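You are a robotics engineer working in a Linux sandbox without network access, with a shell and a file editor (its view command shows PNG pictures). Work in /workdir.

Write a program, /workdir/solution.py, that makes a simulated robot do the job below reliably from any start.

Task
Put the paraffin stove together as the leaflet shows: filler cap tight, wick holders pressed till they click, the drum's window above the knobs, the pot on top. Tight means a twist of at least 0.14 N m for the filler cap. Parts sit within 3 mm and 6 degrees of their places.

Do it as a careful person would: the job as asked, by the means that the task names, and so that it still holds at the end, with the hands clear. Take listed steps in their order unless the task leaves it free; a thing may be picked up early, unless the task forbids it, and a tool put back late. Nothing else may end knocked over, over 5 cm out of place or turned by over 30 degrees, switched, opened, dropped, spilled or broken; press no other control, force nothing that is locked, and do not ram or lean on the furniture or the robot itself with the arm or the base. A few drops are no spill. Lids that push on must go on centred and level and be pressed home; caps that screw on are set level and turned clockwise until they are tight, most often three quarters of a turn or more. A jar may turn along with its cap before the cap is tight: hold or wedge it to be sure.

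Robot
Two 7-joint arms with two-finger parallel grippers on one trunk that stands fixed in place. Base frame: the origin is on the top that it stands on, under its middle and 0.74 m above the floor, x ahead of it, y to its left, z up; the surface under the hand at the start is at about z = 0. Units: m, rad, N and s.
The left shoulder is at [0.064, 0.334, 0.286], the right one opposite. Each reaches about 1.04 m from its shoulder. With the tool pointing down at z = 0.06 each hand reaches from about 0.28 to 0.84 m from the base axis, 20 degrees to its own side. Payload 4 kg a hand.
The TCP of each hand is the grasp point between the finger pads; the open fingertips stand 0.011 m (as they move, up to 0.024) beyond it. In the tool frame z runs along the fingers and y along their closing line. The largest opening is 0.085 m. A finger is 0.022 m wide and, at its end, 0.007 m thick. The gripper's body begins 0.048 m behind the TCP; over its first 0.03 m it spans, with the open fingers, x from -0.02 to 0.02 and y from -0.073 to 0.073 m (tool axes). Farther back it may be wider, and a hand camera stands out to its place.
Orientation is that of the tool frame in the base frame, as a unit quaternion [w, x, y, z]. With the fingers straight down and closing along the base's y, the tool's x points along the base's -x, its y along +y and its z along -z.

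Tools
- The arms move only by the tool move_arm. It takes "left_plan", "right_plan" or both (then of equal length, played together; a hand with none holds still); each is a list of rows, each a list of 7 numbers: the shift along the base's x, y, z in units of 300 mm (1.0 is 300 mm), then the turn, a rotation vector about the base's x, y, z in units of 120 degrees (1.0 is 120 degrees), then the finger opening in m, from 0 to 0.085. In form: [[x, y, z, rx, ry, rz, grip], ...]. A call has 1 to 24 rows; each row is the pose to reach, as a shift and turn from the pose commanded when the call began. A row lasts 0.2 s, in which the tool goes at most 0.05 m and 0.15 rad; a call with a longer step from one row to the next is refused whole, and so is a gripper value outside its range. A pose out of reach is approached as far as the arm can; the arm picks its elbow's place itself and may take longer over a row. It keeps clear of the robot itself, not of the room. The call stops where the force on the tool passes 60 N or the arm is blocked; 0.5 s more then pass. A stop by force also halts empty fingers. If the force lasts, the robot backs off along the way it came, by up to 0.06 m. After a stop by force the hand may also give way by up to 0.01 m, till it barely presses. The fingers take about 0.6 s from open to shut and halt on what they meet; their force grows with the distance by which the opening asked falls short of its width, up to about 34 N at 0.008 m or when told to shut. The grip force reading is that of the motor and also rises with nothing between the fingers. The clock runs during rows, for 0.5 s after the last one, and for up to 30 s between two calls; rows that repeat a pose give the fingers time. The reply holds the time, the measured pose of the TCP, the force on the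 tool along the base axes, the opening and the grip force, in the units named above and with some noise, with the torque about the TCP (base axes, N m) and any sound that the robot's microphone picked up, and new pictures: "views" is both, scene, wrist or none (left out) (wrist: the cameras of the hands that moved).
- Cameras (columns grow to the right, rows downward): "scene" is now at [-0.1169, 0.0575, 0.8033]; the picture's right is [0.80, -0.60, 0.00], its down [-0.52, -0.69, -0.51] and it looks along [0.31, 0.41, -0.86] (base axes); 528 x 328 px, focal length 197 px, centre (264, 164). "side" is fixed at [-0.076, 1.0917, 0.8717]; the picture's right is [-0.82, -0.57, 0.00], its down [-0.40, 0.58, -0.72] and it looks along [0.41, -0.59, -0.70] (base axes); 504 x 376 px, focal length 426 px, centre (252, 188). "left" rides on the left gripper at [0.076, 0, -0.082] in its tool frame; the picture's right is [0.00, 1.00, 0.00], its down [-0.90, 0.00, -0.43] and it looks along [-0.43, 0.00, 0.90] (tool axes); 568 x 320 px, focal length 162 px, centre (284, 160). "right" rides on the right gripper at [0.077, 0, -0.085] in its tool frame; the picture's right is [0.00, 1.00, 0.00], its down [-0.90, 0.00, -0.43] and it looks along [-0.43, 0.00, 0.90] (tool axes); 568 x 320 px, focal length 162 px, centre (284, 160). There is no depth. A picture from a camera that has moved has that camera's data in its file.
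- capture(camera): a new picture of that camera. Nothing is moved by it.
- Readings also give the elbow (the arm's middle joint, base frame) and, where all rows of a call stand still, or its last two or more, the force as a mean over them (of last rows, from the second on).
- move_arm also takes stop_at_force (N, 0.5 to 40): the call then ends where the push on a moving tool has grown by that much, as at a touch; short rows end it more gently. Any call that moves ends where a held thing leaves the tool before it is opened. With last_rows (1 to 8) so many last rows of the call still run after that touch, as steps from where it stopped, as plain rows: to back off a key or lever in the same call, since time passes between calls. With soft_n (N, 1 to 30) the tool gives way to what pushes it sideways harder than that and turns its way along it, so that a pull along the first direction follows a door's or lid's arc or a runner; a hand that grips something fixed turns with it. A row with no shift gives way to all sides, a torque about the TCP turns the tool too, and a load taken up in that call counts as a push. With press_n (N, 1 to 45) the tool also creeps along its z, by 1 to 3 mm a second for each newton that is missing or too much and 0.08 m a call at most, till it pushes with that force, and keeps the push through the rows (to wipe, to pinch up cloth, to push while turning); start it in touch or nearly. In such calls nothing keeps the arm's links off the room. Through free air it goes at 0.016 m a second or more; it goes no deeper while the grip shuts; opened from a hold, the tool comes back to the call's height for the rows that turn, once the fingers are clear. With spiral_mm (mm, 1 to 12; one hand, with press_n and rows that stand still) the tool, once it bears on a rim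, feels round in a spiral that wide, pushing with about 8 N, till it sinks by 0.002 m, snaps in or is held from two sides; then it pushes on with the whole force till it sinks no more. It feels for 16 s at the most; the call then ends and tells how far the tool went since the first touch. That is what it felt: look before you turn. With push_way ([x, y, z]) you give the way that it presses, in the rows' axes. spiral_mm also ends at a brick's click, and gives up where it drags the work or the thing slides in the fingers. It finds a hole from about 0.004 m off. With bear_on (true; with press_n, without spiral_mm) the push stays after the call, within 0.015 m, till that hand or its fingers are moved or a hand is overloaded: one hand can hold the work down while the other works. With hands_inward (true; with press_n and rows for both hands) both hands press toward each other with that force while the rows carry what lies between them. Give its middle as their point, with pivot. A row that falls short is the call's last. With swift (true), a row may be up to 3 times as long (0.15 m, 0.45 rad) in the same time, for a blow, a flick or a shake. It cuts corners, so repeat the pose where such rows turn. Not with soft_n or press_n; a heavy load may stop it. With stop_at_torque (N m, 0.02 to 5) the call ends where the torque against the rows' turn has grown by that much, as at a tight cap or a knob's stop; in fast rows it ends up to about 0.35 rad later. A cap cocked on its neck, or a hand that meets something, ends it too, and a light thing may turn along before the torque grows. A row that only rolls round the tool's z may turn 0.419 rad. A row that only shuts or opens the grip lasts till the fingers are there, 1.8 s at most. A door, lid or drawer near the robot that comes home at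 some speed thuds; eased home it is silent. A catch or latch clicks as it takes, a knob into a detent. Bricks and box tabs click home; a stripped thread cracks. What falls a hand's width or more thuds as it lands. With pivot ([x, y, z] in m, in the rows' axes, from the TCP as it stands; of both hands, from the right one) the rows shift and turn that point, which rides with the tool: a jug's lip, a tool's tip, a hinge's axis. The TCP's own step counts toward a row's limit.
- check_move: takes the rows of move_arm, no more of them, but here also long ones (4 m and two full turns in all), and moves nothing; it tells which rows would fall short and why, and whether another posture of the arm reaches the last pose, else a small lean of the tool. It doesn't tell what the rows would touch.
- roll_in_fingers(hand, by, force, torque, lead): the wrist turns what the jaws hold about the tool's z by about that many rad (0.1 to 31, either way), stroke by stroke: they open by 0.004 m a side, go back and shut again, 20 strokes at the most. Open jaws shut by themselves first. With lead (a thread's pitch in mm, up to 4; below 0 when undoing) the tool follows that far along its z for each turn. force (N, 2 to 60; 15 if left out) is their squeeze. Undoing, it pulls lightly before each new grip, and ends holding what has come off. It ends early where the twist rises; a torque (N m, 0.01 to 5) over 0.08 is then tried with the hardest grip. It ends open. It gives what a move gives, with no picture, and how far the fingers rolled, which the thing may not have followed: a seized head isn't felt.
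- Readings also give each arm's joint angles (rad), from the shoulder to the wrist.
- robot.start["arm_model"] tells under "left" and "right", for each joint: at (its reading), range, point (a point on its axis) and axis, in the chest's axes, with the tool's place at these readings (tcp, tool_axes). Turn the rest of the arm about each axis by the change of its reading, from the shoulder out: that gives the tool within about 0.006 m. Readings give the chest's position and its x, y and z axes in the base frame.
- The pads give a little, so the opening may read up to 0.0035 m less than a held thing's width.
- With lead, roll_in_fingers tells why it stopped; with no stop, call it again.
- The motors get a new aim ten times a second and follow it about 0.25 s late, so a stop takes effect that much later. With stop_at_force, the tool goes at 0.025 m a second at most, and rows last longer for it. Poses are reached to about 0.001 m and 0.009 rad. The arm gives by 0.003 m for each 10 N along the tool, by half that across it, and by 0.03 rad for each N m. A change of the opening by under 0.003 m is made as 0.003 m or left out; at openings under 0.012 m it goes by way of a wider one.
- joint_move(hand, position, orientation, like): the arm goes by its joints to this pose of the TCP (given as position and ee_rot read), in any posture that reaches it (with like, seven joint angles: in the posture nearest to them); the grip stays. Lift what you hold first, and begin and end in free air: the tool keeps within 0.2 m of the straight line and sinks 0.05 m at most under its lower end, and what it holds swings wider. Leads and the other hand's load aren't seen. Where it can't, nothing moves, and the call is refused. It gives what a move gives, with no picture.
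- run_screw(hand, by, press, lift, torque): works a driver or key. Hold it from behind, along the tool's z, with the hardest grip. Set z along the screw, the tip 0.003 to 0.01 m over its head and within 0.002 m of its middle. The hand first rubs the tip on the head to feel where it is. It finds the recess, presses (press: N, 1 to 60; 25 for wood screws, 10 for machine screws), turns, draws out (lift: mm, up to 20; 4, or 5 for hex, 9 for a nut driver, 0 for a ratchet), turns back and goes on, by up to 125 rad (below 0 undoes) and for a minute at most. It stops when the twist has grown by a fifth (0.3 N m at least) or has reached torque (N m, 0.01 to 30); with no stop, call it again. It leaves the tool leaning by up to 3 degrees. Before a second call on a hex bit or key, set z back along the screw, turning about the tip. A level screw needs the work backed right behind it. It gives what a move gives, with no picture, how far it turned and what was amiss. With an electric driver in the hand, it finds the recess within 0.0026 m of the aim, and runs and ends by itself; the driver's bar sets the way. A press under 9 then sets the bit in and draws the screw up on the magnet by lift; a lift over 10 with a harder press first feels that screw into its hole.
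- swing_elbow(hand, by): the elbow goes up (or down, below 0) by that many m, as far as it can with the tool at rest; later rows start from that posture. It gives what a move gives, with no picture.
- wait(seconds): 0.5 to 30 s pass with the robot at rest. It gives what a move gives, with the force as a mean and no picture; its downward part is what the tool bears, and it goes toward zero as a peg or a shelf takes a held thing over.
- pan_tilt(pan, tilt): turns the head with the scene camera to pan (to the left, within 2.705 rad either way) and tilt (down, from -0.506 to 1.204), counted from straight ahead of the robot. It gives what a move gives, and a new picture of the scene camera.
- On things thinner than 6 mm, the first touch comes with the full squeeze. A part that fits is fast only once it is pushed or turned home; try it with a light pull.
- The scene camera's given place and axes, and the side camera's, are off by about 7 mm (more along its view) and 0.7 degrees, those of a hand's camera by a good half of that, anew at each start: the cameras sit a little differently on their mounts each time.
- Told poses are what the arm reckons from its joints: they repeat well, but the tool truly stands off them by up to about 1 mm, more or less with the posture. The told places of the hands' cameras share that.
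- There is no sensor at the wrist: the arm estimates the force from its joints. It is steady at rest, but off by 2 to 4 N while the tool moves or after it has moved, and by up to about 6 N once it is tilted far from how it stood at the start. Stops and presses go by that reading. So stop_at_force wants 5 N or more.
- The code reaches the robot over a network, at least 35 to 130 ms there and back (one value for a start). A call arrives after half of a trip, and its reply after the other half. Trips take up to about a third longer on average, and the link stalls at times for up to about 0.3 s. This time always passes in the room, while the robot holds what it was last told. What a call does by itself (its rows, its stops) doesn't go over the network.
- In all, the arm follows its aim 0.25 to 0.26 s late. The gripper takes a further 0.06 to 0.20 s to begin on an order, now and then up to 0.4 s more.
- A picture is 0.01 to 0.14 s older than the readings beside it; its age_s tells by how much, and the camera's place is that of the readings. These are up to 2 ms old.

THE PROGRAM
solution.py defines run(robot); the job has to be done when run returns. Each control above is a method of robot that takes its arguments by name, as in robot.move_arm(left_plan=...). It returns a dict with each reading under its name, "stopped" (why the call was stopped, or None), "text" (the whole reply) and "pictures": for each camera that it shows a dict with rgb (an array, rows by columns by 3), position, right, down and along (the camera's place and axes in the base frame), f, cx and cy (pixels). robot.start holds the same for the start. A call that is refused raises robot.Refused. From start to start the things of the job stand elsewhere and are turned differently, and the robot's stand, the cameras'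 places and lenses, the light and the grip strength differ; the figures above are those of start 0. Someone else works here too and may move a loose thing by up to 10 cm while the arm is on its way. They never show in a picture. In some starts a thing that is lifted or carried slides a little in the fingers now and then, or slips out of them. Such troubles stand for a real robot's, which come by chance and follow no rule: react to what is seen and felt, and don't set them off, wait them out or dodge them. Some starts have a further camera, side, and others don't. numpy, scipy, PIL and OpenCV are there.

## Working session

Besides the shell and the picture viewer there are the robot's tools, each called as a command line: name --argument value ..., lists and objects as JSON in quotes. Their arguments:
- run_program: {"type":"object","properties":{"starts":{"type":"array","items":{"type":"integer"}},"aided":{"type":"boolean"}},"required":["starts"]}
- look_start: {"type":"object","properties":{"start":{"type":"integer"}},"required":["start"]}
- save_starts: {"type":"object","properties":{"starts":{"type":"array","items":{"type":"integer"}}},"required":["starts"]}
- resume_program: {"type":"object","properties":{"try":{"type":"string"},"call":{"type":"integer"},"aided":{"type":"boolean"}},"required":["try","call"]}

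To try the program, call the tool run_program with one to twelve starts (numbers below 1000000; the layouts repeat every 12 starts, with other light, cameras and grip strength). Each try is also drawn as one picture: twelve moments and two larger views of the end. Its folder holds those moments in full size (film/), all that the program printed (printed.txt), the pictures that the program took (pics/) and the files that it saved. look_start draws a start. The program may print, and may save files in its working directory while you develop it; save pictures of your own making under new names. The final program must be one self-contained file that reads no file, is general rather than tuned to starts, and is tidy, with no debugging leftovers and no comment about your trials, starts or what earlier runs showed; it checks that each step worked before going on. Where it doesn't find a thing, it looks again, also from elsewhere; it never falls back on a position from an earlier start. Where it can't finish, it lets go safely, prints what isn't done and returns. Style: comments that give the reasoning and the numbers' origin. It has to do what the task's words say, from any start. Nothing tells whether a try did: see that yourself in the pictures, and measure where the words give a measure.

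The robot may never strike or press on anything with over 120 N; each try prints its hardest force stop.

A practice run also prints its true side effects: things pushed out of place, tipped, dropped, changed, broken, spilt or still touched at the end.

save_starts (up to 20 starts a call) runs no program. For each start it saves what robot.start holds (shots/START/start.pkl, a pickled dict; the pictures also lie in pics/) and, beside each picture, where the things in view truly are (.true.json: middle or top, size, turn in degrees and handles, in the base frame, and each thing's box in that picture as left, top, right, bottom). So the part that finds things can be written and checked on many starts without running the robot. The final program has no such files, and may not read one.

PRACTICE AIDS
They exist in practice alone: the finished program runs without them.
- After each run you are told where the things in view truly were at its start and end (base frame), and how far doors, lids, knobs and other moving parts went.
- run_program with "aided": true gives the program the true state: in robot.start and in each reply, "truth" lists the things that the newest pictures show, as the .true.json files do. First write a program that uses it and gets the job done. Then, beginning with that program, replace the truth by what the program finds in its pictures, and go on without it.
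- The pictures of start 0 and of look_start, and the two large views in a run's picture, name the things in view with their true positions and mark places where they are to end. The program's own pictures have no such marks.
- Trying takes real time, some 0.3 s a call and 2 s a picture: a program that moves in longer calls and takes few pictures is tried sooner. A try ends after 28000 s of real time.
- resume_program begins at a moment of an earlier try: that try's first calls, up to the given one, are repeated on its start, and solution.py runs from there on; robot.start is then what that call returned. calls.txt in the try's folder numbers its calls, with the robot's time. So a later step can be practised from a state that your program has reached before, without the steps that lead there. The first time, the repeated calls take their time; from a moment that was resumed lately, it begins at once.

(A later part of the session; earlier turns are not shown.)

```bash
cd /workdir && sed -n 1,350p src/a_vision.py
```

```text
"""Puts the paraffin stove together in the leaflet's order.

Every thing has a model of its edges.  A hand's camera fits these models to
its pictures: on the trays, in the fingers and on the stove.  A planner picks
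the hand, turn and lean that reach a part and its seat without touching
anything else.  Units are m, rad and N; poses are 4 x 4 matrices.
"""
from contextlib import suppress

import cv2
import numpy as np
from scipy.ndimage import distance_transform_edt
from scipy.optimize import least_squares
from scipy.spatial.transform import Rotation

UP = np.array([0.0, 0.0, 1.0])
rad = np.radians
norm = np.linalg.norm


class Trouble(Exception):
    """A step did not work; the text says what was seen or felt."""


# ---------------------------------------------------------------- poses

def pose(place=(0, 0, 0), turn=(0, 0, 0)):
    """The pose at a place, turned by a rotation vector."""
    T = np.eye(4)
    T[:3, :3] = cv2.Rodrigues(np.array(turn, float))[0]
    T[:3, 3] = place
    return T


def upright(place, yaw=0.0):
    return pose(place, (0, 0, yaw))


def inv(T):
    return np.linalg.inv(T)


def apply(T, points):
    return points @ T[:3, :3].T + T[:3, 3]


def yaw_of(T):
    return np.arctan2(T[1, 0] - T[0, 1], T[0, 0] + T[1, 1])


def turn_of(T):
    return Rotation.from_matrix(T[:3, :3]).as_rotvec()


def wrap(angle, period=2 * np.pi):
    return (angle + period / 2) % period - period / 2


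def radial(angle):
    angle = np.asarray(angle, float)
    return np.stack([np.cos(angle), np.sin(angle), 0 * angle], -1)


def unit(v):
    return v / np.maximum(norm(v, axis=-1, keepdims=True), 1e-12)


def best_of(options):
    """That one of the tuples whose first item is the greatest."""
    return max(options, key=lambda option: option[0])


def grid(*axes):
    return np.stack(np.meshgrid(*axes, indexing="ij"), -1).reshape(-1, len(axes))


def span(half, step):
    n = int(round(half / step))
    return np.arange(-n, n + 1) * step


# ---------------------------------------------------------------- shapes

# An edge's contrast: weights on (red, green, blue) whose sum is larger inside
# the edge than outside.  ANY is for edges whose sign depends on the light.
ANY = np.zeros(3)
LIGHT = np.array([0.58, 0.58, 0.58])
WHITE = np.array([0.3, 0.3, 0.9])
BRASS = np.array([1.0, 0.0, -0.6])      # against enamel, even in a highlight
NO_BLUE = np.array([0.3, 0.0, -1.1])    # brass against tray and table
TEAL = np.array([-1.2, 0.3, 0.3])
FRAME = np.array([0.8, 0.0, -1.2])      # brass against cream; blind to the panes' edges beside it
PANE = np.array([-1.0, -0.3, 0.7])      # dark against brass; blind to the frame's edge


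class Shape:
    """The edges and the bulk of a thing, in its own frame (origin at its foot).

    lathes: turned bodies as (x, y, bore, outline's contrast, [(r, z), ...]),
        the outer profile from the foot up.
    rings: level circles that show as edges, (x, y, r, z, contrast).
    lines: other edges, (points, outward directions, contrast, test); the test
        tells from the direction to the eye where a point shows.
    """

    def __init__(self, lathes, rings, lines=(), bulk=()):
        self.lathes, self.rings, self.lines = lathes, rings, lines
        solids = list(bulk)
        for x, y, bore, _, profile in lathes:
            for (r0, z0), (r1, z1) in zip(profile, profile[1:]):
                n = 1 + int(abs(r1 - r0) / 0.003)
                r, z = np.linspace(r0, r1, n + 1), np.linspace(z0, z1, n + 1)
                solids += [(x, y, bore, min(r[i:i + 2]), z[i], z[i + 1]) for i in range(n) if z1 > z0]
        self.solids = np.array(solids)      # upright tubes: x, y, inner r, outer r, foot, top
        self.radius = (norm(self.solids[:, :2], axis=1) + self.solids[:, 3]).max()
        self.height = self.solids[:, 5].max()

    def edges(self, eye, step):
        """Rows of (point, tangent, outward direction, contrast) as seen from the eye."""
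        rows = [np.zeros((0, 12))]

        def add(point, tangent, out, contrast):
            rows.append(np.hstack(np.broadcast_arrays(point, tangent, out, contrast)))

        def circle(r):
            n = max(16, int(2 * np.pi * r / step))
            return radial(np.arange(n) * 2 * np.pi / n)

        for x, y, r, z, contrast in self.rings:
            out = circle(r)
            add([x, y, z] + r * out, np.cross(UP, out), out, contrast)
        for x, y, _, contrast, profile in self.lathes:
            if contrast is None:
                continue
            e = eye - [x, y, 0]
            below = (0.0, -1.0)
            for (r0, z0), (r1, z1) in zip(profile, profile[1:]):
                face = (z1 - z0, r0 - r1)   # the band's normal: outward and upward parts
                # A corner of the profile is outline where one of its two faces looks at the eye.
                out = circle(r0)
                front = [nr * (out @ e - r0) + nz * (e[2] - z0) > 0 for nr, nz in (below, face)]
                out = out[front[0] != front[1]]
                add([x, y, z0] + r0 * out, np.cross(UP, out), out, contrast)
                below = face
                # The band itself is outline along the two lines where the view grazes it.
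                cosine = (r0 - face[1] / max(face[0], 1e-9) * (e[2] - z0)) / max(norm(e[:2]), 1e-9)
                n = int((z1 - z0) / step + 0.5)
                if abs(cosine) < 0.9 and n:
                    t = (np.arange(n)[:, None] + 0.5) / n
                    for out in radial(np.arctan2(e[1], e[0]) + np.arccos(cosine) * np.array([-1, 1])):
                        along = (r1 - r0) * out + (z1 - z0) * UP
                        add([x, y, z0] + r0 * out + t * along, unit(along), out, contrast)
        for points, out, contrast, test in self.lines:
            keep = test(unit(eye - points), points, out) & (np.arange(len(points)) % max(1, round(step / 0.001)) == 0)
            add(points[keep], unit(np.gradient(points, axis=0))[keep], out[keep], contrast)
        return np.vstack(rows)

    def hides(self, points, eye):
        """Which of the points have some of this body between them and the eye."""
        x, y, inner, outer, foot, top = self.solids.T[:, :, None]
        ray = eye - points
        rise = np.where(np.abs(ray[:, 2]) < 1e-6, 1e-6, ray[:, 2])
        ends = (foot + 3e-4 - points[:, 2]) / rise, (top - 3e-4 - points[:, 2]) / rise
        t0, t1 = np.maximum(np.minimum(*ends), 0), np.minimum(np.maximum(*ends), 1)
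        px, py = points[:, 0] - x, points[:, 1] - y
        nearest = -(px * ray[:, 0] + py * ray[:, 1]) / np.maximum((ray[:, :2] ** 2).sum(1), 1e-12)
        r0, r1, least = (np.hypot(px + t * ray[:, 0], py + t * ray[:, 1])
                         for t in (t0, t1, np.clip(nearest, t0, np.maximum(t0, t1))))
        return ((t1 > t0) & (least < outer - 3e-4) & (np.maximum(r0, r1) > inner + 3e-4)).any(0)

    def distance(self, points):
        """How far the points (of any array shape) lie outside this body."""
        best = np.full(points.shape[:-1], np.inf)
        for x, y, inner, outer, foot, top in self.solids:
            r = np.hypot(points[..., 0] - x, points[..., 1] - y)
            side = np.maximum(r - outer, inner - r) if inner else r - outer
            level = np.maximum(points[..., 2] - top, foot - points[..., 2])
            outside = np.hypot(np.maximum(side, 0), np.maximum(level, 0))
            best = np.minimum(best, outside + np.minimum(np.maximum(side, level), 0))
        return best


def stretch(a, b):
    """Points a millimetre apart from a to b."""
    return np.linspace(a, b, int(norm(np.subtract(b, a)) / 0.001) + 2)


# All sizes below were measured on close pictures of the things.
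TUBES = 0.037 * radial(rad([90, 210, 330]))
NECK = np.array([0.126, 0.0, 0.0])
TRAY_FLOOR = 0.006


def tank_shape(x0=-0.091, x1=0.157, half=0.0867, corner=0.035, top=0.0473):
    """Origin under the middle of the brass ring, x toward the filler neck, knobs at -y."""
    centres = np.array([[x1 - corner, half - corner, top], [x0 + corner, half - corner, top],
                        [x0 + corner, corner - half, top], [x1 - corner, corner - half, top]])
    points, outs = [], []
    for i, centre in enumerate(centres):
        arc = radial(rad(90 * i + np.linspace(1, 89, 46)))
        side = stretch(centre, centres[(i + 1) % 4])
        outs += [arc, np.tile(radial(rad(90 * i + 90)), (len(side), 1))]
        points += [centre + corner * arc, side + corner * outs[-1]]
    # The top's border is a sharp edge only where the wall under it faces away.
    border = (np.vstack(points), np.vstack(outs), TEAL, lambda eye, _, out: (eye * out).sum(1) < -0.05)
    lathes = [(x, y, 0, None, [(0.010, 0.05), (0.010, 0.078)]) for x, y, _ in TUBES]
    lathes += [(0, 0, 0.062, None, [(0.0645, 0.05), (0.0645, 0.0605)]),
               (NECK[0], 0, 0, None, [(0.016, 0.05), (0.016, 0.0604), (0.010, 0.0604), (0.010, 0.072)])]
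    rings = [(0, 0, 0.0645, 0.0605, BRASS), (0, 0, 0.062, 0.0605, -BRASS),
             (NECK[0], 0, 0.010, 0.072, BRASS), (NECK[0], 0, 0.016, 0.0604, BRASS)]
    rings += [(x, y, 0.010, 0.078, BRASS) for x, y, _ in TUBES]
    bulk = [(x, y, 0, corner, 0, top) for x, y, _ in centres]
    bulk += [(x, 0, 0, half, 0, top) for x in (x0 + half, x1 - half)]
    return Shape(lathes, rings, [border], bulk)


def drum_shape():
    """The window lies at -y: a brass frame round two dark panes, as (from, to, foot, top) on the wall."""
    def on_wall(a, b):
        s, z = stretch(a, b).T
        return 0.070 * radial(s / 0.070 - np.pi / 2) + z[:, None] * UP

    def in_sight(eye, points, _):
        return (eye * unit(points * [1, 1, 0])).sum(1) > 0.1

    lines = []
    for left, right, low, high, contrast in ((-0.0255, 0.0255, 0.0294, 0.0695, FRAME),
                                             (-0.0212, -0.0015, 0.0336, 0.0651, PANE),
                                             (0.0015, 0.0212, 0.0336, 0.0651, PANE)):
        for sign, s, z in ((-1, left, low), (1, right, high)):
            side, level = on_wall((s, low), (s, high)), on_wall((left, z), (right, z))
            lines += [(side, sign * unit(np.cross(UP, side)), contrast, in_sight),
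                      (level, np.tile(sign * UP, (len(level), 1)), contrast, in_sight)]
    return Shape([(0, 0, 0.0665, ANY, [(0.070, 0), (0.070, 0.110)])],
                 [(0, 0, 0.070, 0.110, LIGHT), (0, 0, 0.0665, 0.110, -LIGHT), (0, 0, 0.0665, 0, ANY)], lines)


def grate_shape(half=0.0036, hub=0.0187, inner=0.0568):
    """A ring whose lip sinks into the drum, and six spokes, one of them along x."""
    lines = []
    for k in range(6):
        for sign in (-1, 1):
            out = sign * radial(rad(60 * k + 90))
            points = stretch(0.024 * radial(rad(60 * k)), 0.050 * radial(rad(60 * k))) + half * out + 0.022 * UP
            lines.append((points, np.tile(out, (len(points), 1)), ANY, lambda eye, *_: eye[:, 2] > 0))
    spokes = [(*(r * radial(rad(60 * k)))[:2], 0, half + 0.0005, 0.012, 0.022)
              for k in range(6) for r in np.arange(0.022, inner, 0.007)]
    return Shape([(0, 0, inner, None, [(0.064, 0), (0.064, 0.009), (0.072, 0.009), (0.072, 0.022)])],
                 [(0, 0, r, 0.022, ANY) for r in (0.072, inner, hub)],
                 lines, [(0, 0, 0, hub, 0.012, 0.022)] + spokes)


SHAPES = {
    "tank": tank_shape(),
    "wick holder": Shape(
        [(0, 0, 0.0117, NO_BLUE, [(0.0204, 0), (0.0204, 0.0048), (0.016, 0.007), (0.016, 0.030)]),
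         (0, 0, 0.0117, None, [(0.0151, 0.030), (0.0151, 0.036)])],
        [(0, 0, 0.0151, 0.036, WHITE), (0, 0, 0.0117, 0.036, -WHITE)]),
    "filler cap": Shape(
        [(0, 0, 0, NO_BLUE, [(0.0164, 0), (0.0164, 0.0177), (0.0143, 0.021)])],
        [(0, 0, 0.0143, 0.021, ANY)]),
    "flame cap": Shape(
        [(0, 0, 0, ANY, [(0.0205, 0), (0.0205, 0.0543)])],
        [(0, 0, 0.0205, 0.0543, ANY), (0, 0, 0.0205, 0.046, -WHITE), (0, 0, 0.0205, 0.015, WHITE)]),   # a matt sleeve
    "drum": drum_shape(),
    "grate": grate_shape(),
    "pot": Shape(
        [(0, 0, 0, ANY, [(0.0274, 0), (0.0365, 0.0143), (0.0388, 0.0335), (0.0342, 0.0538),
                         (0.0257, 0.0698), (0.0269, 0.0921)]),
         (0, 0, 0, None, [(0.0089, 0.0921), (0.0089, 0.108)])],
        [(0, 0, 0.0269, 0.0921, ANY), (0, 0, 0.0089, 0.108, ANY)]),
}
# A material that a thing must show on a circle (r, z); the edges of tank and drum are proof enough.
MARKS = {"wick holder": ("brass", 0.0185, 0.005), "filler cap": ("brass", 0.008, 0.021),
         "flame cap": ("grey", 0.012, 0.055), "grate": ("dark", 0.0645, 0.022), "pot": ("dark", 0.018, 0.092)}
# After what turn about its axis a thing looks the same; 0 for any.
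PERIOD = {"tank": 2 * np.pi, "drum": 2 * np.pi, "grate": np.pi / 3}


def finger_tip(gap):
    """How far the fingertips stand beyond the TCP: they swing on links of 0.057 m."""
    return np.sqrt(0.057 ** 2 - (gap / 2 - 0.005) ** 2) - 0.032


def finger_boxes(gap):
    """The fingers and the palm as boxes (low corner, high corner) in the tool frame."""
    y, tip = gap / 2, finger_tip(gap)
    one = [((-0.011, y, tip - 0.038), (0.011, y + 0.008, tip)),
           ((-0.0135, y, tip - 0.06), (0.0135, y + 0.026, tip - 0.036)),
           ((-0.02, min(y, 0.02), -0.10), (0.02, max(y + 0.033, 0.064), tip - 0.048))]
    other = [((a[0], -b[1], a[2]), (b[0], -a[1], b[2])) for a, b in one]
    return np.array(one + other + [((-0.0375, -0.043, -0.13), (0.0375, 0.043, -0.066))])


class Thing:
    """A thing in the room.  It stands free, or rides on a parent: a hand or the tank."""

    def __init__(self, kind, local, parent=None):
        self.kind, self.shape, self.local, self.parent = kind, SHAPES[kind], local, parent

    @property
    def pose(self):
        return self.local if self.parent is None else self.parent.pose @ self.local

    @pose.setter
    def pose(self, T):
        self.local = T if self.parent is None else inv(self.parent.pose) @ T

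    @property
    def place(self):
        return self.pose[:3, 3]

    def attach(self, parent):
        T = self.pose
        self.parent = parent
        self.pose = T


# ---------------------------------------------------------------- pictures

# Least and most red/green, blue/green and green.  Ratios ignore light and
# shade; the bounds leave room for a colour cast of about 6 %.
MATERIALS = {
    "table": ((0.68, 0.72, 35), (0.92, 0.97, 256)),
    "tray": ((0.98, 0.64, 35), (1.2, 0.88, 256)),
    "teal": ((0.0, 0.7, 25), (0.66, 1.2, 256)),
    "brass": ((0.9, 0.0, 20), (2.5, 0.62, 257)),
    "grey": ((0.84, 0.87, 20), (1.08, 1.2, 257)),
    "dark": ((0.8, 0.87, 10), (1.1, 1.25, 140)),
}


def told_pose(picture):
    T = np.eye(4)
    T[:3] = np.array([picture[k] for k in ("right", "down", "along", "position")]).T
    T[:3, :3] = Rotation.from_matrix(T[:3, :3]).as_matrix()
    return T


def sample(image, pixels):
    """The image's values at pixel positions of any array shape; zero outside."""
    flat = pixels.reshape(-1, 2).astype(np.float32)
    padded = np.resize(flat, (-(-len(flat) // 1024) or 1, 1024, 2))
    values = cv2.remap(image, padded, None, cv2.INTER_LINEAR)
    return values.reshape((-1,) + image.shape[2:])[:len(flat)].reshape(pixels.shape[:-1] + image.shape[2:])


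class View:
    """One picture.  That of a hand's camera takes its pose from the tool and the mount."""
```

```bash
cd /workdir && sed -n 350,700p src/a_vision.py; cat src/d_dev.py; cat build.sh lg.sh
```

```text
    def __init__(self, picture, hand=None):
        self.rgb = cv2.GaussianBlur(np.asarray(picture["rgb"], np.float32), (0, 0), 0.5)
        self.f, self.centre = picture["f"], np.array([picture["cx"], picture["cy"]]) - 0.5
        self.hand, self.base = hand, told_pose(picture) if hand is None else hand.pose
        self.open = np.zeros(self.rgb.shape[:2], np.float32)      # 1 where the room shows
        self.open[4:-4, 4:-4] = 1
        self.masks = {}
        if hand is not None:
            margin = 0.002 if hand.calibrated else 0.012
            for low, high in finger_boxes(hand.gap):
                corners = grid(*np.array([low - margin, high + margin]).T)
                depth = apply(inv(hand.mount), corners)[:, 2]
                corners[:, 2] += np.maximum(0.008 - depth, 0) / hand.mount[2, 2]      # keeps them ahead of the lens
                outline = cv2.convexHull(self.project(apply(self.base, corners)).astype(np.int32))
                cv2.fillConvexPoly(self.open, outline, 0)

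    @property
    def pose(self):
        return self.base if self.hand is None else self.base @ self.hand.mount

    @property
    def eye(self):
        return self.pose[:3, 3]

    def project(self, points):
        seen = apply(inv(self.pose), points)
        pixels = seen[..., :2] / np.maximum(seen[..., 2:], 0.005) * self.f + self.centre
        return np.where(seen[..., 2:] > 0.005, pixels, -1e4)

    def shows(self, points, things):
        """Which points lie in the picture, behind neither the fingers nor one of the things."""
        seen = sample(self.open, self.project(points)) > 0.99
        for thing in things:
            back = inv(thing.pose)
            seen[seen] = ~thing.shape.hides(apply(back, points[seen]), apply(back, self.eye))
        return seen

    def colour(self, material):
        """1 where the picture has that material's colour."""
        if material not in self.masks:
            r, g, b = cv2.GaussianBlur(self.rgb, (0, 0), 0.6).transpose(2, 0, 1) + 1
            low, high = MATERIALS[material]
            self.masks[material] = cv2.inRange(np.dstack([r / g, b / g, g]), low, high) / np.float32(255) * self.open
        return self.masks[material]


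class Edges:
    """The edge points of some things that a view should show, in the base frame."""

    def __init__(self, view, group, things, spacing=2.0):
        rows = []
        for thing in group:
            T = thing.pose
            eye = apply(inv(T), view.eye)
            e = thing.shape.edges(eye, spacing * norm(eye - thing.shape.height * UP) / view.f)
            rows.append(np.hstack([apply(T, e[:, :3]), e[:, 3:6] @ T[:3, :3].T, e[:, 6:9] @ T[:3, :3].T, e[:, 9:]]))
        rows = np.vstack(rows)
        rows = rows[view.shows(rows[:, :3], things)]
        self.view, self.points, self.contrast = view, rows[:, :3], rows[:, 9:]
        self.pixels = view.project(self.points)
        self.along = unit(view.project(self.points + 1e-4 * rows[:, 3:6]) - self.pixels)
        across = self.along[:, ::-1] * [1, -1]
        outward = view.project(self.points + 1e-4 * rows[:, 6:9]) - self.pixels
        self.across = across * np.sign((outward * across).sum(1, keepdims=True) + 1e-12)

    def strength(self, step):
        """A colour step (inside less outside; edge points first) in the sense expected."""
        contrast = self.contrast.reshape((len(step),) + (1,) * (step.ndim - 2) + (3,))
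        return np.where(contrast.any(-1), (step * contrast).sum(-1), norm(step, axis=-1))

    def score(self, motions):
        """For each motion of the things, how many points then lie on a fitting edge."""
        moved = np.einsum("mij,nj->nmi", motions[:, :3, :3], self.points) + motions[:, :3, 3]
        pixels = self.view.project(moved)
        across, along = (sample(self.view.rgb, pixels - d[:, None]) - sample(self.view.rgb, pixels + d[:, None])
                         for d in (self.across, self.along))
        fits = np.clip((self.strength(across) - norm(along, axis=-1)) / 30, 0, 1)
        return (fits * sample(self.view.open, pixels)).sum(0)

    def match(self, reach):
        """For each point, how many pixels outward the picture's edge lies, and how strong it is."""
        t = span(reach + 1, 0.5)
        line = self.pixels[:, None] + self.across[:, None] * t[:, None]
        profile = sum(sample(self.view.rgb, line + k * self.along[:, None]) for k in (-1, 0, 1)) / 3
        g, t = self.strength(profile[:, :-2] - profile[:, 2:]), t[2:-2]
        a, b, c = g[:, :-2], g[:, 1:-1], g[:, 2:]
        rank = np.where((b >= a) & (b > c), b * np.exp(-(t / reach) ** 2), 0)
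        best = np.arange(len(g)), rank.argmax(1)
        a, b, c = a[best], b[best], c[best]
        return t[best[1]] + 0.25 * (a - c) / np.minimum(a - 2 * b + c, -1e-6), np.where(rank[best] > 0, b, 0)


def riders(thing, things):
    """The thing and what rides on it, but for the burners once the drum keeps them in the dark."""
    group = [t for t in things if t.parent is thing]
    dark = ("wick holder", "flame cap") if any(t.kind == "drum" for t in group) else ()
    return [thing] + [t for t in group if t.kind not in dark]


def search(thing, things, views, moves, frame=None):
    """Applies the small move (shift and turn in a frame, or its own) that fits best; returns its score."""
    frame = thing.pose if frame is None else frame
    motions = frame @ np.array([pose(m[:3], m[3:]) for m in moves]) @ inv(frame)
    score = np.zeros(len(moves))
    for view in views:
        edges = Edges(view, riders(thing, things), things, spacing=4.0)
        if len(edges.points):
            score += edges.score(motions)
    thing.pose = motions[score.argmax()] @ thing.pose
    return score.max()


def fit(thing, things, views, slack, hand=None, reaches=(3, 2, 1.5, 1.5)):
    """Moves the thing, with what rides on it, till its edges lie on those in the views.

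    slack: how far it is expected to be off, as shift and turn in its own frame (0: fixed).
    With a hand, the mount of that hand's camera is fitted too.
    """
    sigma = np.r_[slack, [0.008] * 3 + [0.012] * 3 if hand else [0] * 6]
    free = np.flatnonzero(sigma)
    first, mount, x = thing.pose, hand and hand.mount, np.zeros(12)

    def put(x):
        thing.pose = first @ pose(x[:3], x[3:6])
        if hand:
            hand.mount = mount @ pose(x[6:9], x[9:])

    for reach in reaches:
        found = [e for e in (Edges(v, riders(thing, things), things) for v in views) if len(e.points)]
        if not found:
            break
        own = [apply(inv(thing.pose), e.points) for e in found]
        offset, strength = np.hstack([e.match(reach) for e in found])

        def shifts(x):
            put(x)
            return np.hstack([((e.view.project(apply(thing.pose, p)) - e.pixels) * e.across).sum(1)
                              for e, p in zip(found, own)])

        J = np.array([shifts(x + 1e-5 * np.eye(12)[i]) / 1e-5 for i in free]).T
        step = np.zeros(len(free))
        for _ in range(6):      # Gauss-Newton with Cauchy weights, so that wrong matches count little
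            w = np.clip((strength - 4) / 20, 0, 1) / (1 + ((offset - J @ step) / (0.3 * reach)) ** 2)
            step = np.linalg.solve(J.T * w @ J + np.diag(sigma[free] ** -2.0),
                                   J.T * w @ offset - x[free] / sigma[free] ** 2)
        x[free] += step
        put(x)


def support(group, things, views):
    """The share of the group's visible edge points that lie on an edge; few points count less."""
    good = total = 0
    for view in views:
        edges = Edges(view, group, things)
        if len(edges.points):
            offset, strength = edges.match(2.5)
            good, total = good + np.sum((np.abs(offset) < 0.9) & (strength > 7)), total + len(offset)
    return good / max(total, 40)


def share(material, points, things, views):
    """The share of the points in sight that have the material's colour (None if none is in sight)."""
    values = []
    for view in views:
        values += list(sample(view.colour(material), view.project(points[view.shows(points, things)])))
    return np.mean(values) if values else None


def ring_votes(thing, things, views, near, reach, cell=0.002):
    """Places within reach of `near` where the upright thing's rings show, the likeliest first.

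    Each picture is laid flat at a ring's height; there, edges vote for the
    middles that they run round.
    """
    axis = span(reach + 0.08, cell)
    plane = (grid(axis, axis, [0.0]) + [near[0], near[1], thing.place[2]]).reshape(len(axis), len(axis), 3)
    rings = {}
    for rider in riders(thing, things):
        for x, y, r, z, _ in rider.shape.rings:
            centre = apply(inv(thing.pose) @ rider.pose, np.array([x, y, z]))
            if norm(centre[:2]) < 0.004 and z > 0:
                rings.setdefault(centre[2], []).append(r)
    votes, seen = 0, 0.3
    for z, radii in rings.items():
        x, y = np.meshgrid(*[span(max(radii) + cell, cell)] * 2, indexing="ij")
        band = sum(np.maximum(1 - np.abs(np.hypot(x, y) - r) / cell, 0) / r for r in radii)
        band, angle = (band / band.sum()).astype(np.float32), 2 * np.arctan2(y, x).astype(np.float32)
        for view in views:
            pixels = view.project(plane + z * UP)
            flat, shown = sample(view.rgb, pixels), sample(view.open, pixels)
            gx, gy = cv2.Sobel(flat, -1, 0, 1), cv2.Sobel(flat, -1, 1, 0)
            xx, yy, xy = ((a * b) @ np.ones(3, np.float32) for a, b in ((gx, gx), (gy, gy), (gx, gy)))
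            weight = shown / (xx + yy + 60 ** 2)
            votes = votes + (cv2.filter2D((xx - yy) * weight, -1, band * np.cos(angle))
                             + cv2.filter2D(2 * xy * weight, -1, band * np.sin(angle)))
            seen = seen + cv2.filter2D(shown, -1, band)
    votes = votes / seen * (norm(plane[..., :2] - near[:2], axis=-1) < reach)
    peaks = (votes == cv2.dilate(votes, np.ones((9, 9)))) & (votes > 0.12)
    return plane[peaks][np.argsort(-votes[peaks])]


def overlaps(thing, things):
    """Whether the thing's middle lies where another thing stands."""
    middle = apply(thing.pose, thing.shape.height / 2 * UP) * [1, 1, 0]
    for other in things:
        if other is not thing and other.parent is None:
            solids = other.shape.solids
            feet = apply(other.pose, np.c_[solids[:, :2], solids[:, 4:].mean(1)]) * [1, 1, 0]
            if (norm(feet - middle, axis=1) < solids[:, 3] + 0.008).any():
                return True
    return False


def plausible(thing, things, views, least):
    """Whether the views show the thing where it is thought to be, by its edges and its colour."""
    material, r, z = MARKS.get(thing.kind, (None, 0, 0))
    points = apply(thing.pose, r * radial(np.arange(24) * np.pi / 12) + (z + 0.001) * UP)
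    colour = share(material, points, things, views) if material else None
    return (colour is None or colour > 0.35) and support(riders(thing, things), things, views) > least


def read_window(drum, things, views):
    """Turns the drum's model to where its window shows as a dark patch on the wall; tells if it does.

    If it doesn't, the window is supposed in the middle of the wall's unseen part.
    """
    angles = rad(np.arange(0, 360, 2))
    outward = radial(angles) @ drum.pose[:3, :3].T
    dark, seen = np.zeros(180), np.zeros(180)
    for view in views:
        # Each spot is compared with the bare wall above it, which has the same light.
        points = [apply(drum.pose, 0.0705 * radial(angles) + z * UP) for z in (0.084, 0.042, 0.049, 0.056)]
        wall, *greens = sample(view.rgb, view.project(np.array(points)))[..., 1] + 1
        for spots, green in zip(points[1:], greens):
            shown = view.shows(spots, things) & view.shows(points[0], things)
            shown &= (unit(view.eye - spots) * outward).sum(1) > 0.1
            dark, seen = dark + shown * np.clip((0.85 - green / wall) / 0.2, 0, 1), seen + shown
    # The panes span 34 degrees; cream wall has to show beside them.
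    apart = np.abs(wrap(angles[:, None] - angles))
    template = (apart < rad(15)) / 15 - ((apart > rad(23)) & (apart < rad(35))) / 12
    score = template @ ((2 * dark - seen) / np.maximum(seen, 1))
    found = score.max() > 1.2
    if not found:
        score = np.cos(apart) @ (seen == 0)
    drum.pose = drum.pose @ upright((0, 0, 0), angles[score.argmax()] + np.pi / 2)
    if found:
        search(drum, things, views, grid(*[[0]] * 5, span(rad(10), rad(1))))
        fit(drum, things, views, [0.002, 0.002, 0, 0, 0, 0.05])
    return found


def settle(thing, things, views, turn=0.0, sink=0.0):
    """Fits a standing thing that is up to 0.01 m, and up to `turn`, off its supposed pose."""
    step = 0.9 * min(norm(v.eye - thing.place) for v in views) / views[0].f      # about a pixel
    shifts = grid(*[span(0.01, max(step, 0.001))] * 2, [0], [0], [0], [0])
    search(thing, things, views, shifts)
    if turn and thing.kind in ("tank", "grate"):
        first, options = thing.pose, []
        for yaw in span(turn, rad(20)):     # which edges show, and how they run, changes with the turn
            thing.pose = first @ upright((0, 0, 0), yaw)
            score = search(thing, things, views, grid(*[[0]] * 5, span(min(turn, rad(10.5)), rad(1.5))))
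            options.append((score, thing.pose))
        thing.pose = best_of(options)[1]
        search(thing, things, views, shifts)
    fit(thing, things, views, [0.004, 0.004, sink, 0, 0, 0.03 * (thing.kind in PERIOD)])


def stand(thing, things, views):
    """Sets a free thing on the tray's floor or on the table, whichever shows round it; tells if one does."""
    ring = thing.place * [1, 1, 0] + (thing.shape.radius + 0.01) * radial(np.arange(36) * np.pi / 18)
    tray, table = (share(m, ring, things, views) or 0 for m in ("tray", "table"))
    thing.pose = upright([*thing.place[:2], 0.0 if table > tray else TRAY_FLOOR], yaw_of(thing.pose))
    return tray + table > 0.3


def find(thing, things, views, near, reach, sink=0.0):
    """Looks for an upright thing within reach of a place.  Leaves its pose as it was if it fails."""
    before = thing.pose
    options = [(0.0, before)]
    thing.pose = upright([*before[:2, 3], 0.0 if thing.kind == "tank" else TRAY_FLOOR], yaw_of(before))
    for place in ring_votes(thing, things, views, near, reach)[:15]:
        thing.pose = upright(place, yaw_of(before))
        if overlaps(thing, things) or thing.kind != "tank" and not stand(thing, things, views):
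            continue
        settle(thing, things, views, PERIOD.get(thing.kind, 0) / 2, sink)
        # Off the plain trays there are patterns, which fit up to half of any model's edges by chance.
        least = 0.5 if thing.kind == "tank" or thing.place[2] > TRAY_FLOOR / 2 else 0.6
        if plausible(thing, things, views, least) and not overlaps(thing, things):
            options.append((support(riders(thing, things), things, views), thing.pose))
            if options[-1][0] > 0.65:       # one small part's model fits up to 0.55 of another's edges
                break
    thing.pose = best_of(options)[1]
    return len(options) > 1


def follow(thing, things, views):
    """Measures a standing thing anew; tells if it still shows.  It is moved by 0.1 m at most."""
    before, kept = thing.pose, support(riders(thing, things), things, views)
    fit(thing, things, views, [0.0015, 0.0015, 0, 0, 0, 0.01 * (thing.kind in PERIOD)])
    if plausible(thing, things, views, max(0.65, kept - 0.1)):
        return True
    settle(thing, things, views, rad(4))
    if plausible(thing, things, views, max(0.45, kept + 0.15)):
        return True
    thing.pose = before     # a poor view is no reason to change a good measure
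    # In the hand's shadow few edges show; if it is found nowhere else, its colour has to do.
    return (plausible(thing, things, views, 0.33) or find(thing, things, views, thing.place, 0.13)
            or thing.kind in MARKS and plausible(thing, things, views, 0.15))


def follow_held(part, things, view, pads):
    """Measures how a held part sits between the pads (a pose): it mostly stays, may slide down, and seldom turns.

    Each of these is tried in turn till one fits well; the rarer it is, the more it has to gain.
    One picture tells distance badly, so a fit that has the part rise is not believed.
    """
    kept = part.pose
    options = [(support([part], things, [view]) + 0.12, kept)]
    slides = grid([0], [0], np.arange(-0.02, -0.001, 0.0005), [0], [0], [0])
    turns = grid(span(0.003, 0.0015), [0], np.arange(0, 0.013, 0.0015), [0], span(0.3, 0.05), [0])
    for moves, frame, sink, doubt, good in ((np.zeros((1, 6)), kept, 0, 0, 1), (slides, kept, 0.002, 0.03, 0.8),
                                            (turns, pads, 0.002, 0.15, 0.65)):
        if best_of(options)[0] < good:
            part.pose = kept
            search(part, things, [view], moves, frame)
            fit(part, things, [view], [0.002, 0.002, sink, 0.06, 0.06, 0.02 * (part.kind in PERIOD)])
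            if part.place[2] < kept[2, 3] + 0.001:
                options.append((support([part], things, [view]) - doubt, part.pose))
    part.pose = best_of(options)[1]
    DEV["options"] = options  #DEV


def colour_peaks(material, height, size, views, count):
    """The middles of the largest patches of a material, of about that size, on a level plane."""
    x, y = np.arange(-0.3, 1.2, 0.01), np.arange(-1.1, 1.1, 0.01)
    plane = grid(x, y, [height]).reshape(len(x), len(y), 3)
    hits = sum(sample(v.colour(material), v.project(plane)) for v in views)
    seen = sum(sample(v.open, v.project(plane)) for v in views)
    cover = cv2.GaussianBlur(hits / (seen + 0.5), (0, 0), size / 0.03)
    peaks = (cover == cv2.dilate(cover, np.ones((25, 25)))) & (cover > 0.1)
    return plane[peaks][np.argsort(-cover[peaks])][:count]


# ---------------------------------------------------------------- DEV ONLY
import pickle, time, os
DEV = dict(t=0, truth=[], n=0, ims=[], t0=time.time(), calls=0)
np.set_printoptions(suppress=True, linewidth=200, legacy="1.25")
def log(*a, quiet=False):
    s = "%6.1f c%d " % (DEV["t"], DEV["calls"]) + " ".join(map(str, a))
    open("log.txt", "a").write(("~" if quiet else " ") + s + "\n")
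class Spy:
    def __init__(s, r): s.r, s.start, s.Refused = r, r.start, r.Refused
    def __getattr__(s, name):
        def f(**k):
            DEV["calls"] += 1
            rep = getattr(s.r, name)(**k)
            DEV["t"] = rep.get("time", DEV["t"])
            open("replies.txt", "a").write("== c%d %s %s\n%s\n" % (DEV["calls"], name, {a: b for a, b in k.items() if "plan" not in a}, rep["text"]))
            if rep.get("truth"): DEV["truth"] = rep["truth"]
            if rep.get("heard"): log("HEARD", rep["heard"], quiet="press_n" in k and rep["heard"] in ("snap", ["snap"]))
            if name == "check_move" and "in reach" not in rep["text"]: log("CHECK", rep["text"][:300].replace("\n", "; "))
            return rep
        return f
def log_move(h, goal, options):
    r = h.reply; e = 1000 * (h.pose - goal)[:3, 3]
    odd = bool(r["stopped"]) and not options or (not options and norm(e) > 3)
    log("move", h.name[0], np.round(h.pose[:3, 3], 3), "err", np.round(e, 1), "F", r[h.name + "_contact_force"], "gap", h.gap, "q", np.round(h.joints, 1), "dq %.2f" % np.abs(wrap(h.joints - h.posture(h.pose)[2])).max(), options or "", (r["stopped"] or "")[:150], quiet=not odd)
def truth_error(t):
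    c = apply(t.pose, np.array([0.033, -0.0066, 0.039]) if t.kind == "tank" else t.shape.height / 2 * UP)
    L = [x for x in DEV["truth"] if x["name"].endswith(t.kind)]
    if not L: return ""
    x = min(L, key=lambda x: norm(c - x["centre"]))
    DEV["x"] = x
    return "T%s" % np.round(1000 * (c - x["centre"]), 1) + (" yaw %.1f" % np.degrees(wrap(yaw_of(t.pose) - rad(x["yaw"]), PERIOD[t.kind])) if t.kind in PERIOD else "") + (" tilt %s" % x["tilt"] if x["tilt"] else "")
def truth_size(t):
    if not truth_error(t): return 0
    c = apply(t.pose, np.array([0.033, -0.0066, 0.039]) if t.kind == "tank" else t.shape.height / 2 * UP)
    return max(1000 * norm(c - DEV["x"]["centre"]), DEV["x"]["tilt"] / 1.5)
def truth_local(t):
    return "L%s" % np.round(1000 * apply(inv(t.parent.pose), np.array(DEV["x"]["centre"])), 1) if truth_error(t) else ""
def truth_yaw(t):
    return "yaw %s z %s" % (DEV["x"]["yaw"], DEV["x"]["foot_top_z"][0]) if truth_error(t) else ""
def show(view, group, things, tag):
    DEV["n"] += 1; s = 2
    im = cv2.resize(np.clip(255 * (view.rgb / 255) ** 0.85, 0, 255).astype(np.uint8)[:, :, ::-1], None, fx=s, fy=s, interpolation=cv2.INTER_CUBIC)
    e = Edges(view, group, things, spacing=3)
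    if len(e.points):
        o, g = e.match(2.5)
        for u, a, b in zip(e.pixels, o, g):
            cv2.circle(im, tuple(np.round(((u + 0.5) * s - 0.5) * 16).astype(int)), 12, (0, 0, 255) if abs(a) < 0.9 and b > 7 else (255, 0, 255), -1, cv2.LINE_AA, 4)
    os.makedirs("o", exist_ok=True)
    name = "o/%03d_%s" % (DEV["n"], tag.replace(" ", ""))
    cv2.imwrite(name + ".jpg", im); log("pic", name, quiet=True)
    pickle.dump(dict(rgb=view.rgb.astype(np.float16), f=view.f, centre=view.centre, base=view.base, mount=view.hand.mount, open=view.open > 0.5, gap=view.hand.gap,
        things=[(t.kind, t.pose, "hand" if isinstance(t.parent, Hand) else t.parent and "tank", t in group) for t in things], truth=DEV["truth"]), open(name + ".pkl", "wb"))
def show_map(job):
    h = job.room.heights; im = cv2.applyColorMap((h / 0.3 * 255).astype(np.uint8), cv2.COLORMAP_VIRIDIS); im = cv2.resize(im, None, fx=3, fy=3, interpolation=0)
    for t in job.things:
        for x, y, _, r, _, _ in t.shape.solids:
            p = (apply(t.pose, np.array([x, y, 0])) - job.room.CORNER) / 0.01 * 3; cv2.circle(im, (int(p[1]), int(p[0])), int(r * 300), (0, 0, 255), 1)
    cv2.imwrite("map.png", im[::-1, ::-1])
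def dev_end(job):
    log("END real %.0f s, cpu %.0f s" % (time.time() - DEV["t0"], time.process_time()))
#!/bin/bash
# build.sh dev | final
cd /workdir
if [ "$1" = dev ]; then cat src/a_vision.py src/b_arm.py src/c_job.py src/d_dev.py > solution.py
else cat src/a_vision.py src/b_arm.py src/c_job.py | grep -v '#DEV$' > solution.py; fi
python3 -m py_compile solution.py && wc -l solution.py
#!/bin/bash
# lg.sh run-number [grep -v pattern]
f=$(ls -d /workdir/runs/*_start$1 | tail -1)/log.txt
grep -v '^~' $f | grep -vE "${2:-XXXX}" | sed -E 's/ +/ /g; s/\[ /[/g; s/ \]/]/g; s/\[-?0\. -?0\. -?0\.\] \[-?0\. -?0\. -?0\.\]/same/' | cut -c1-170
```

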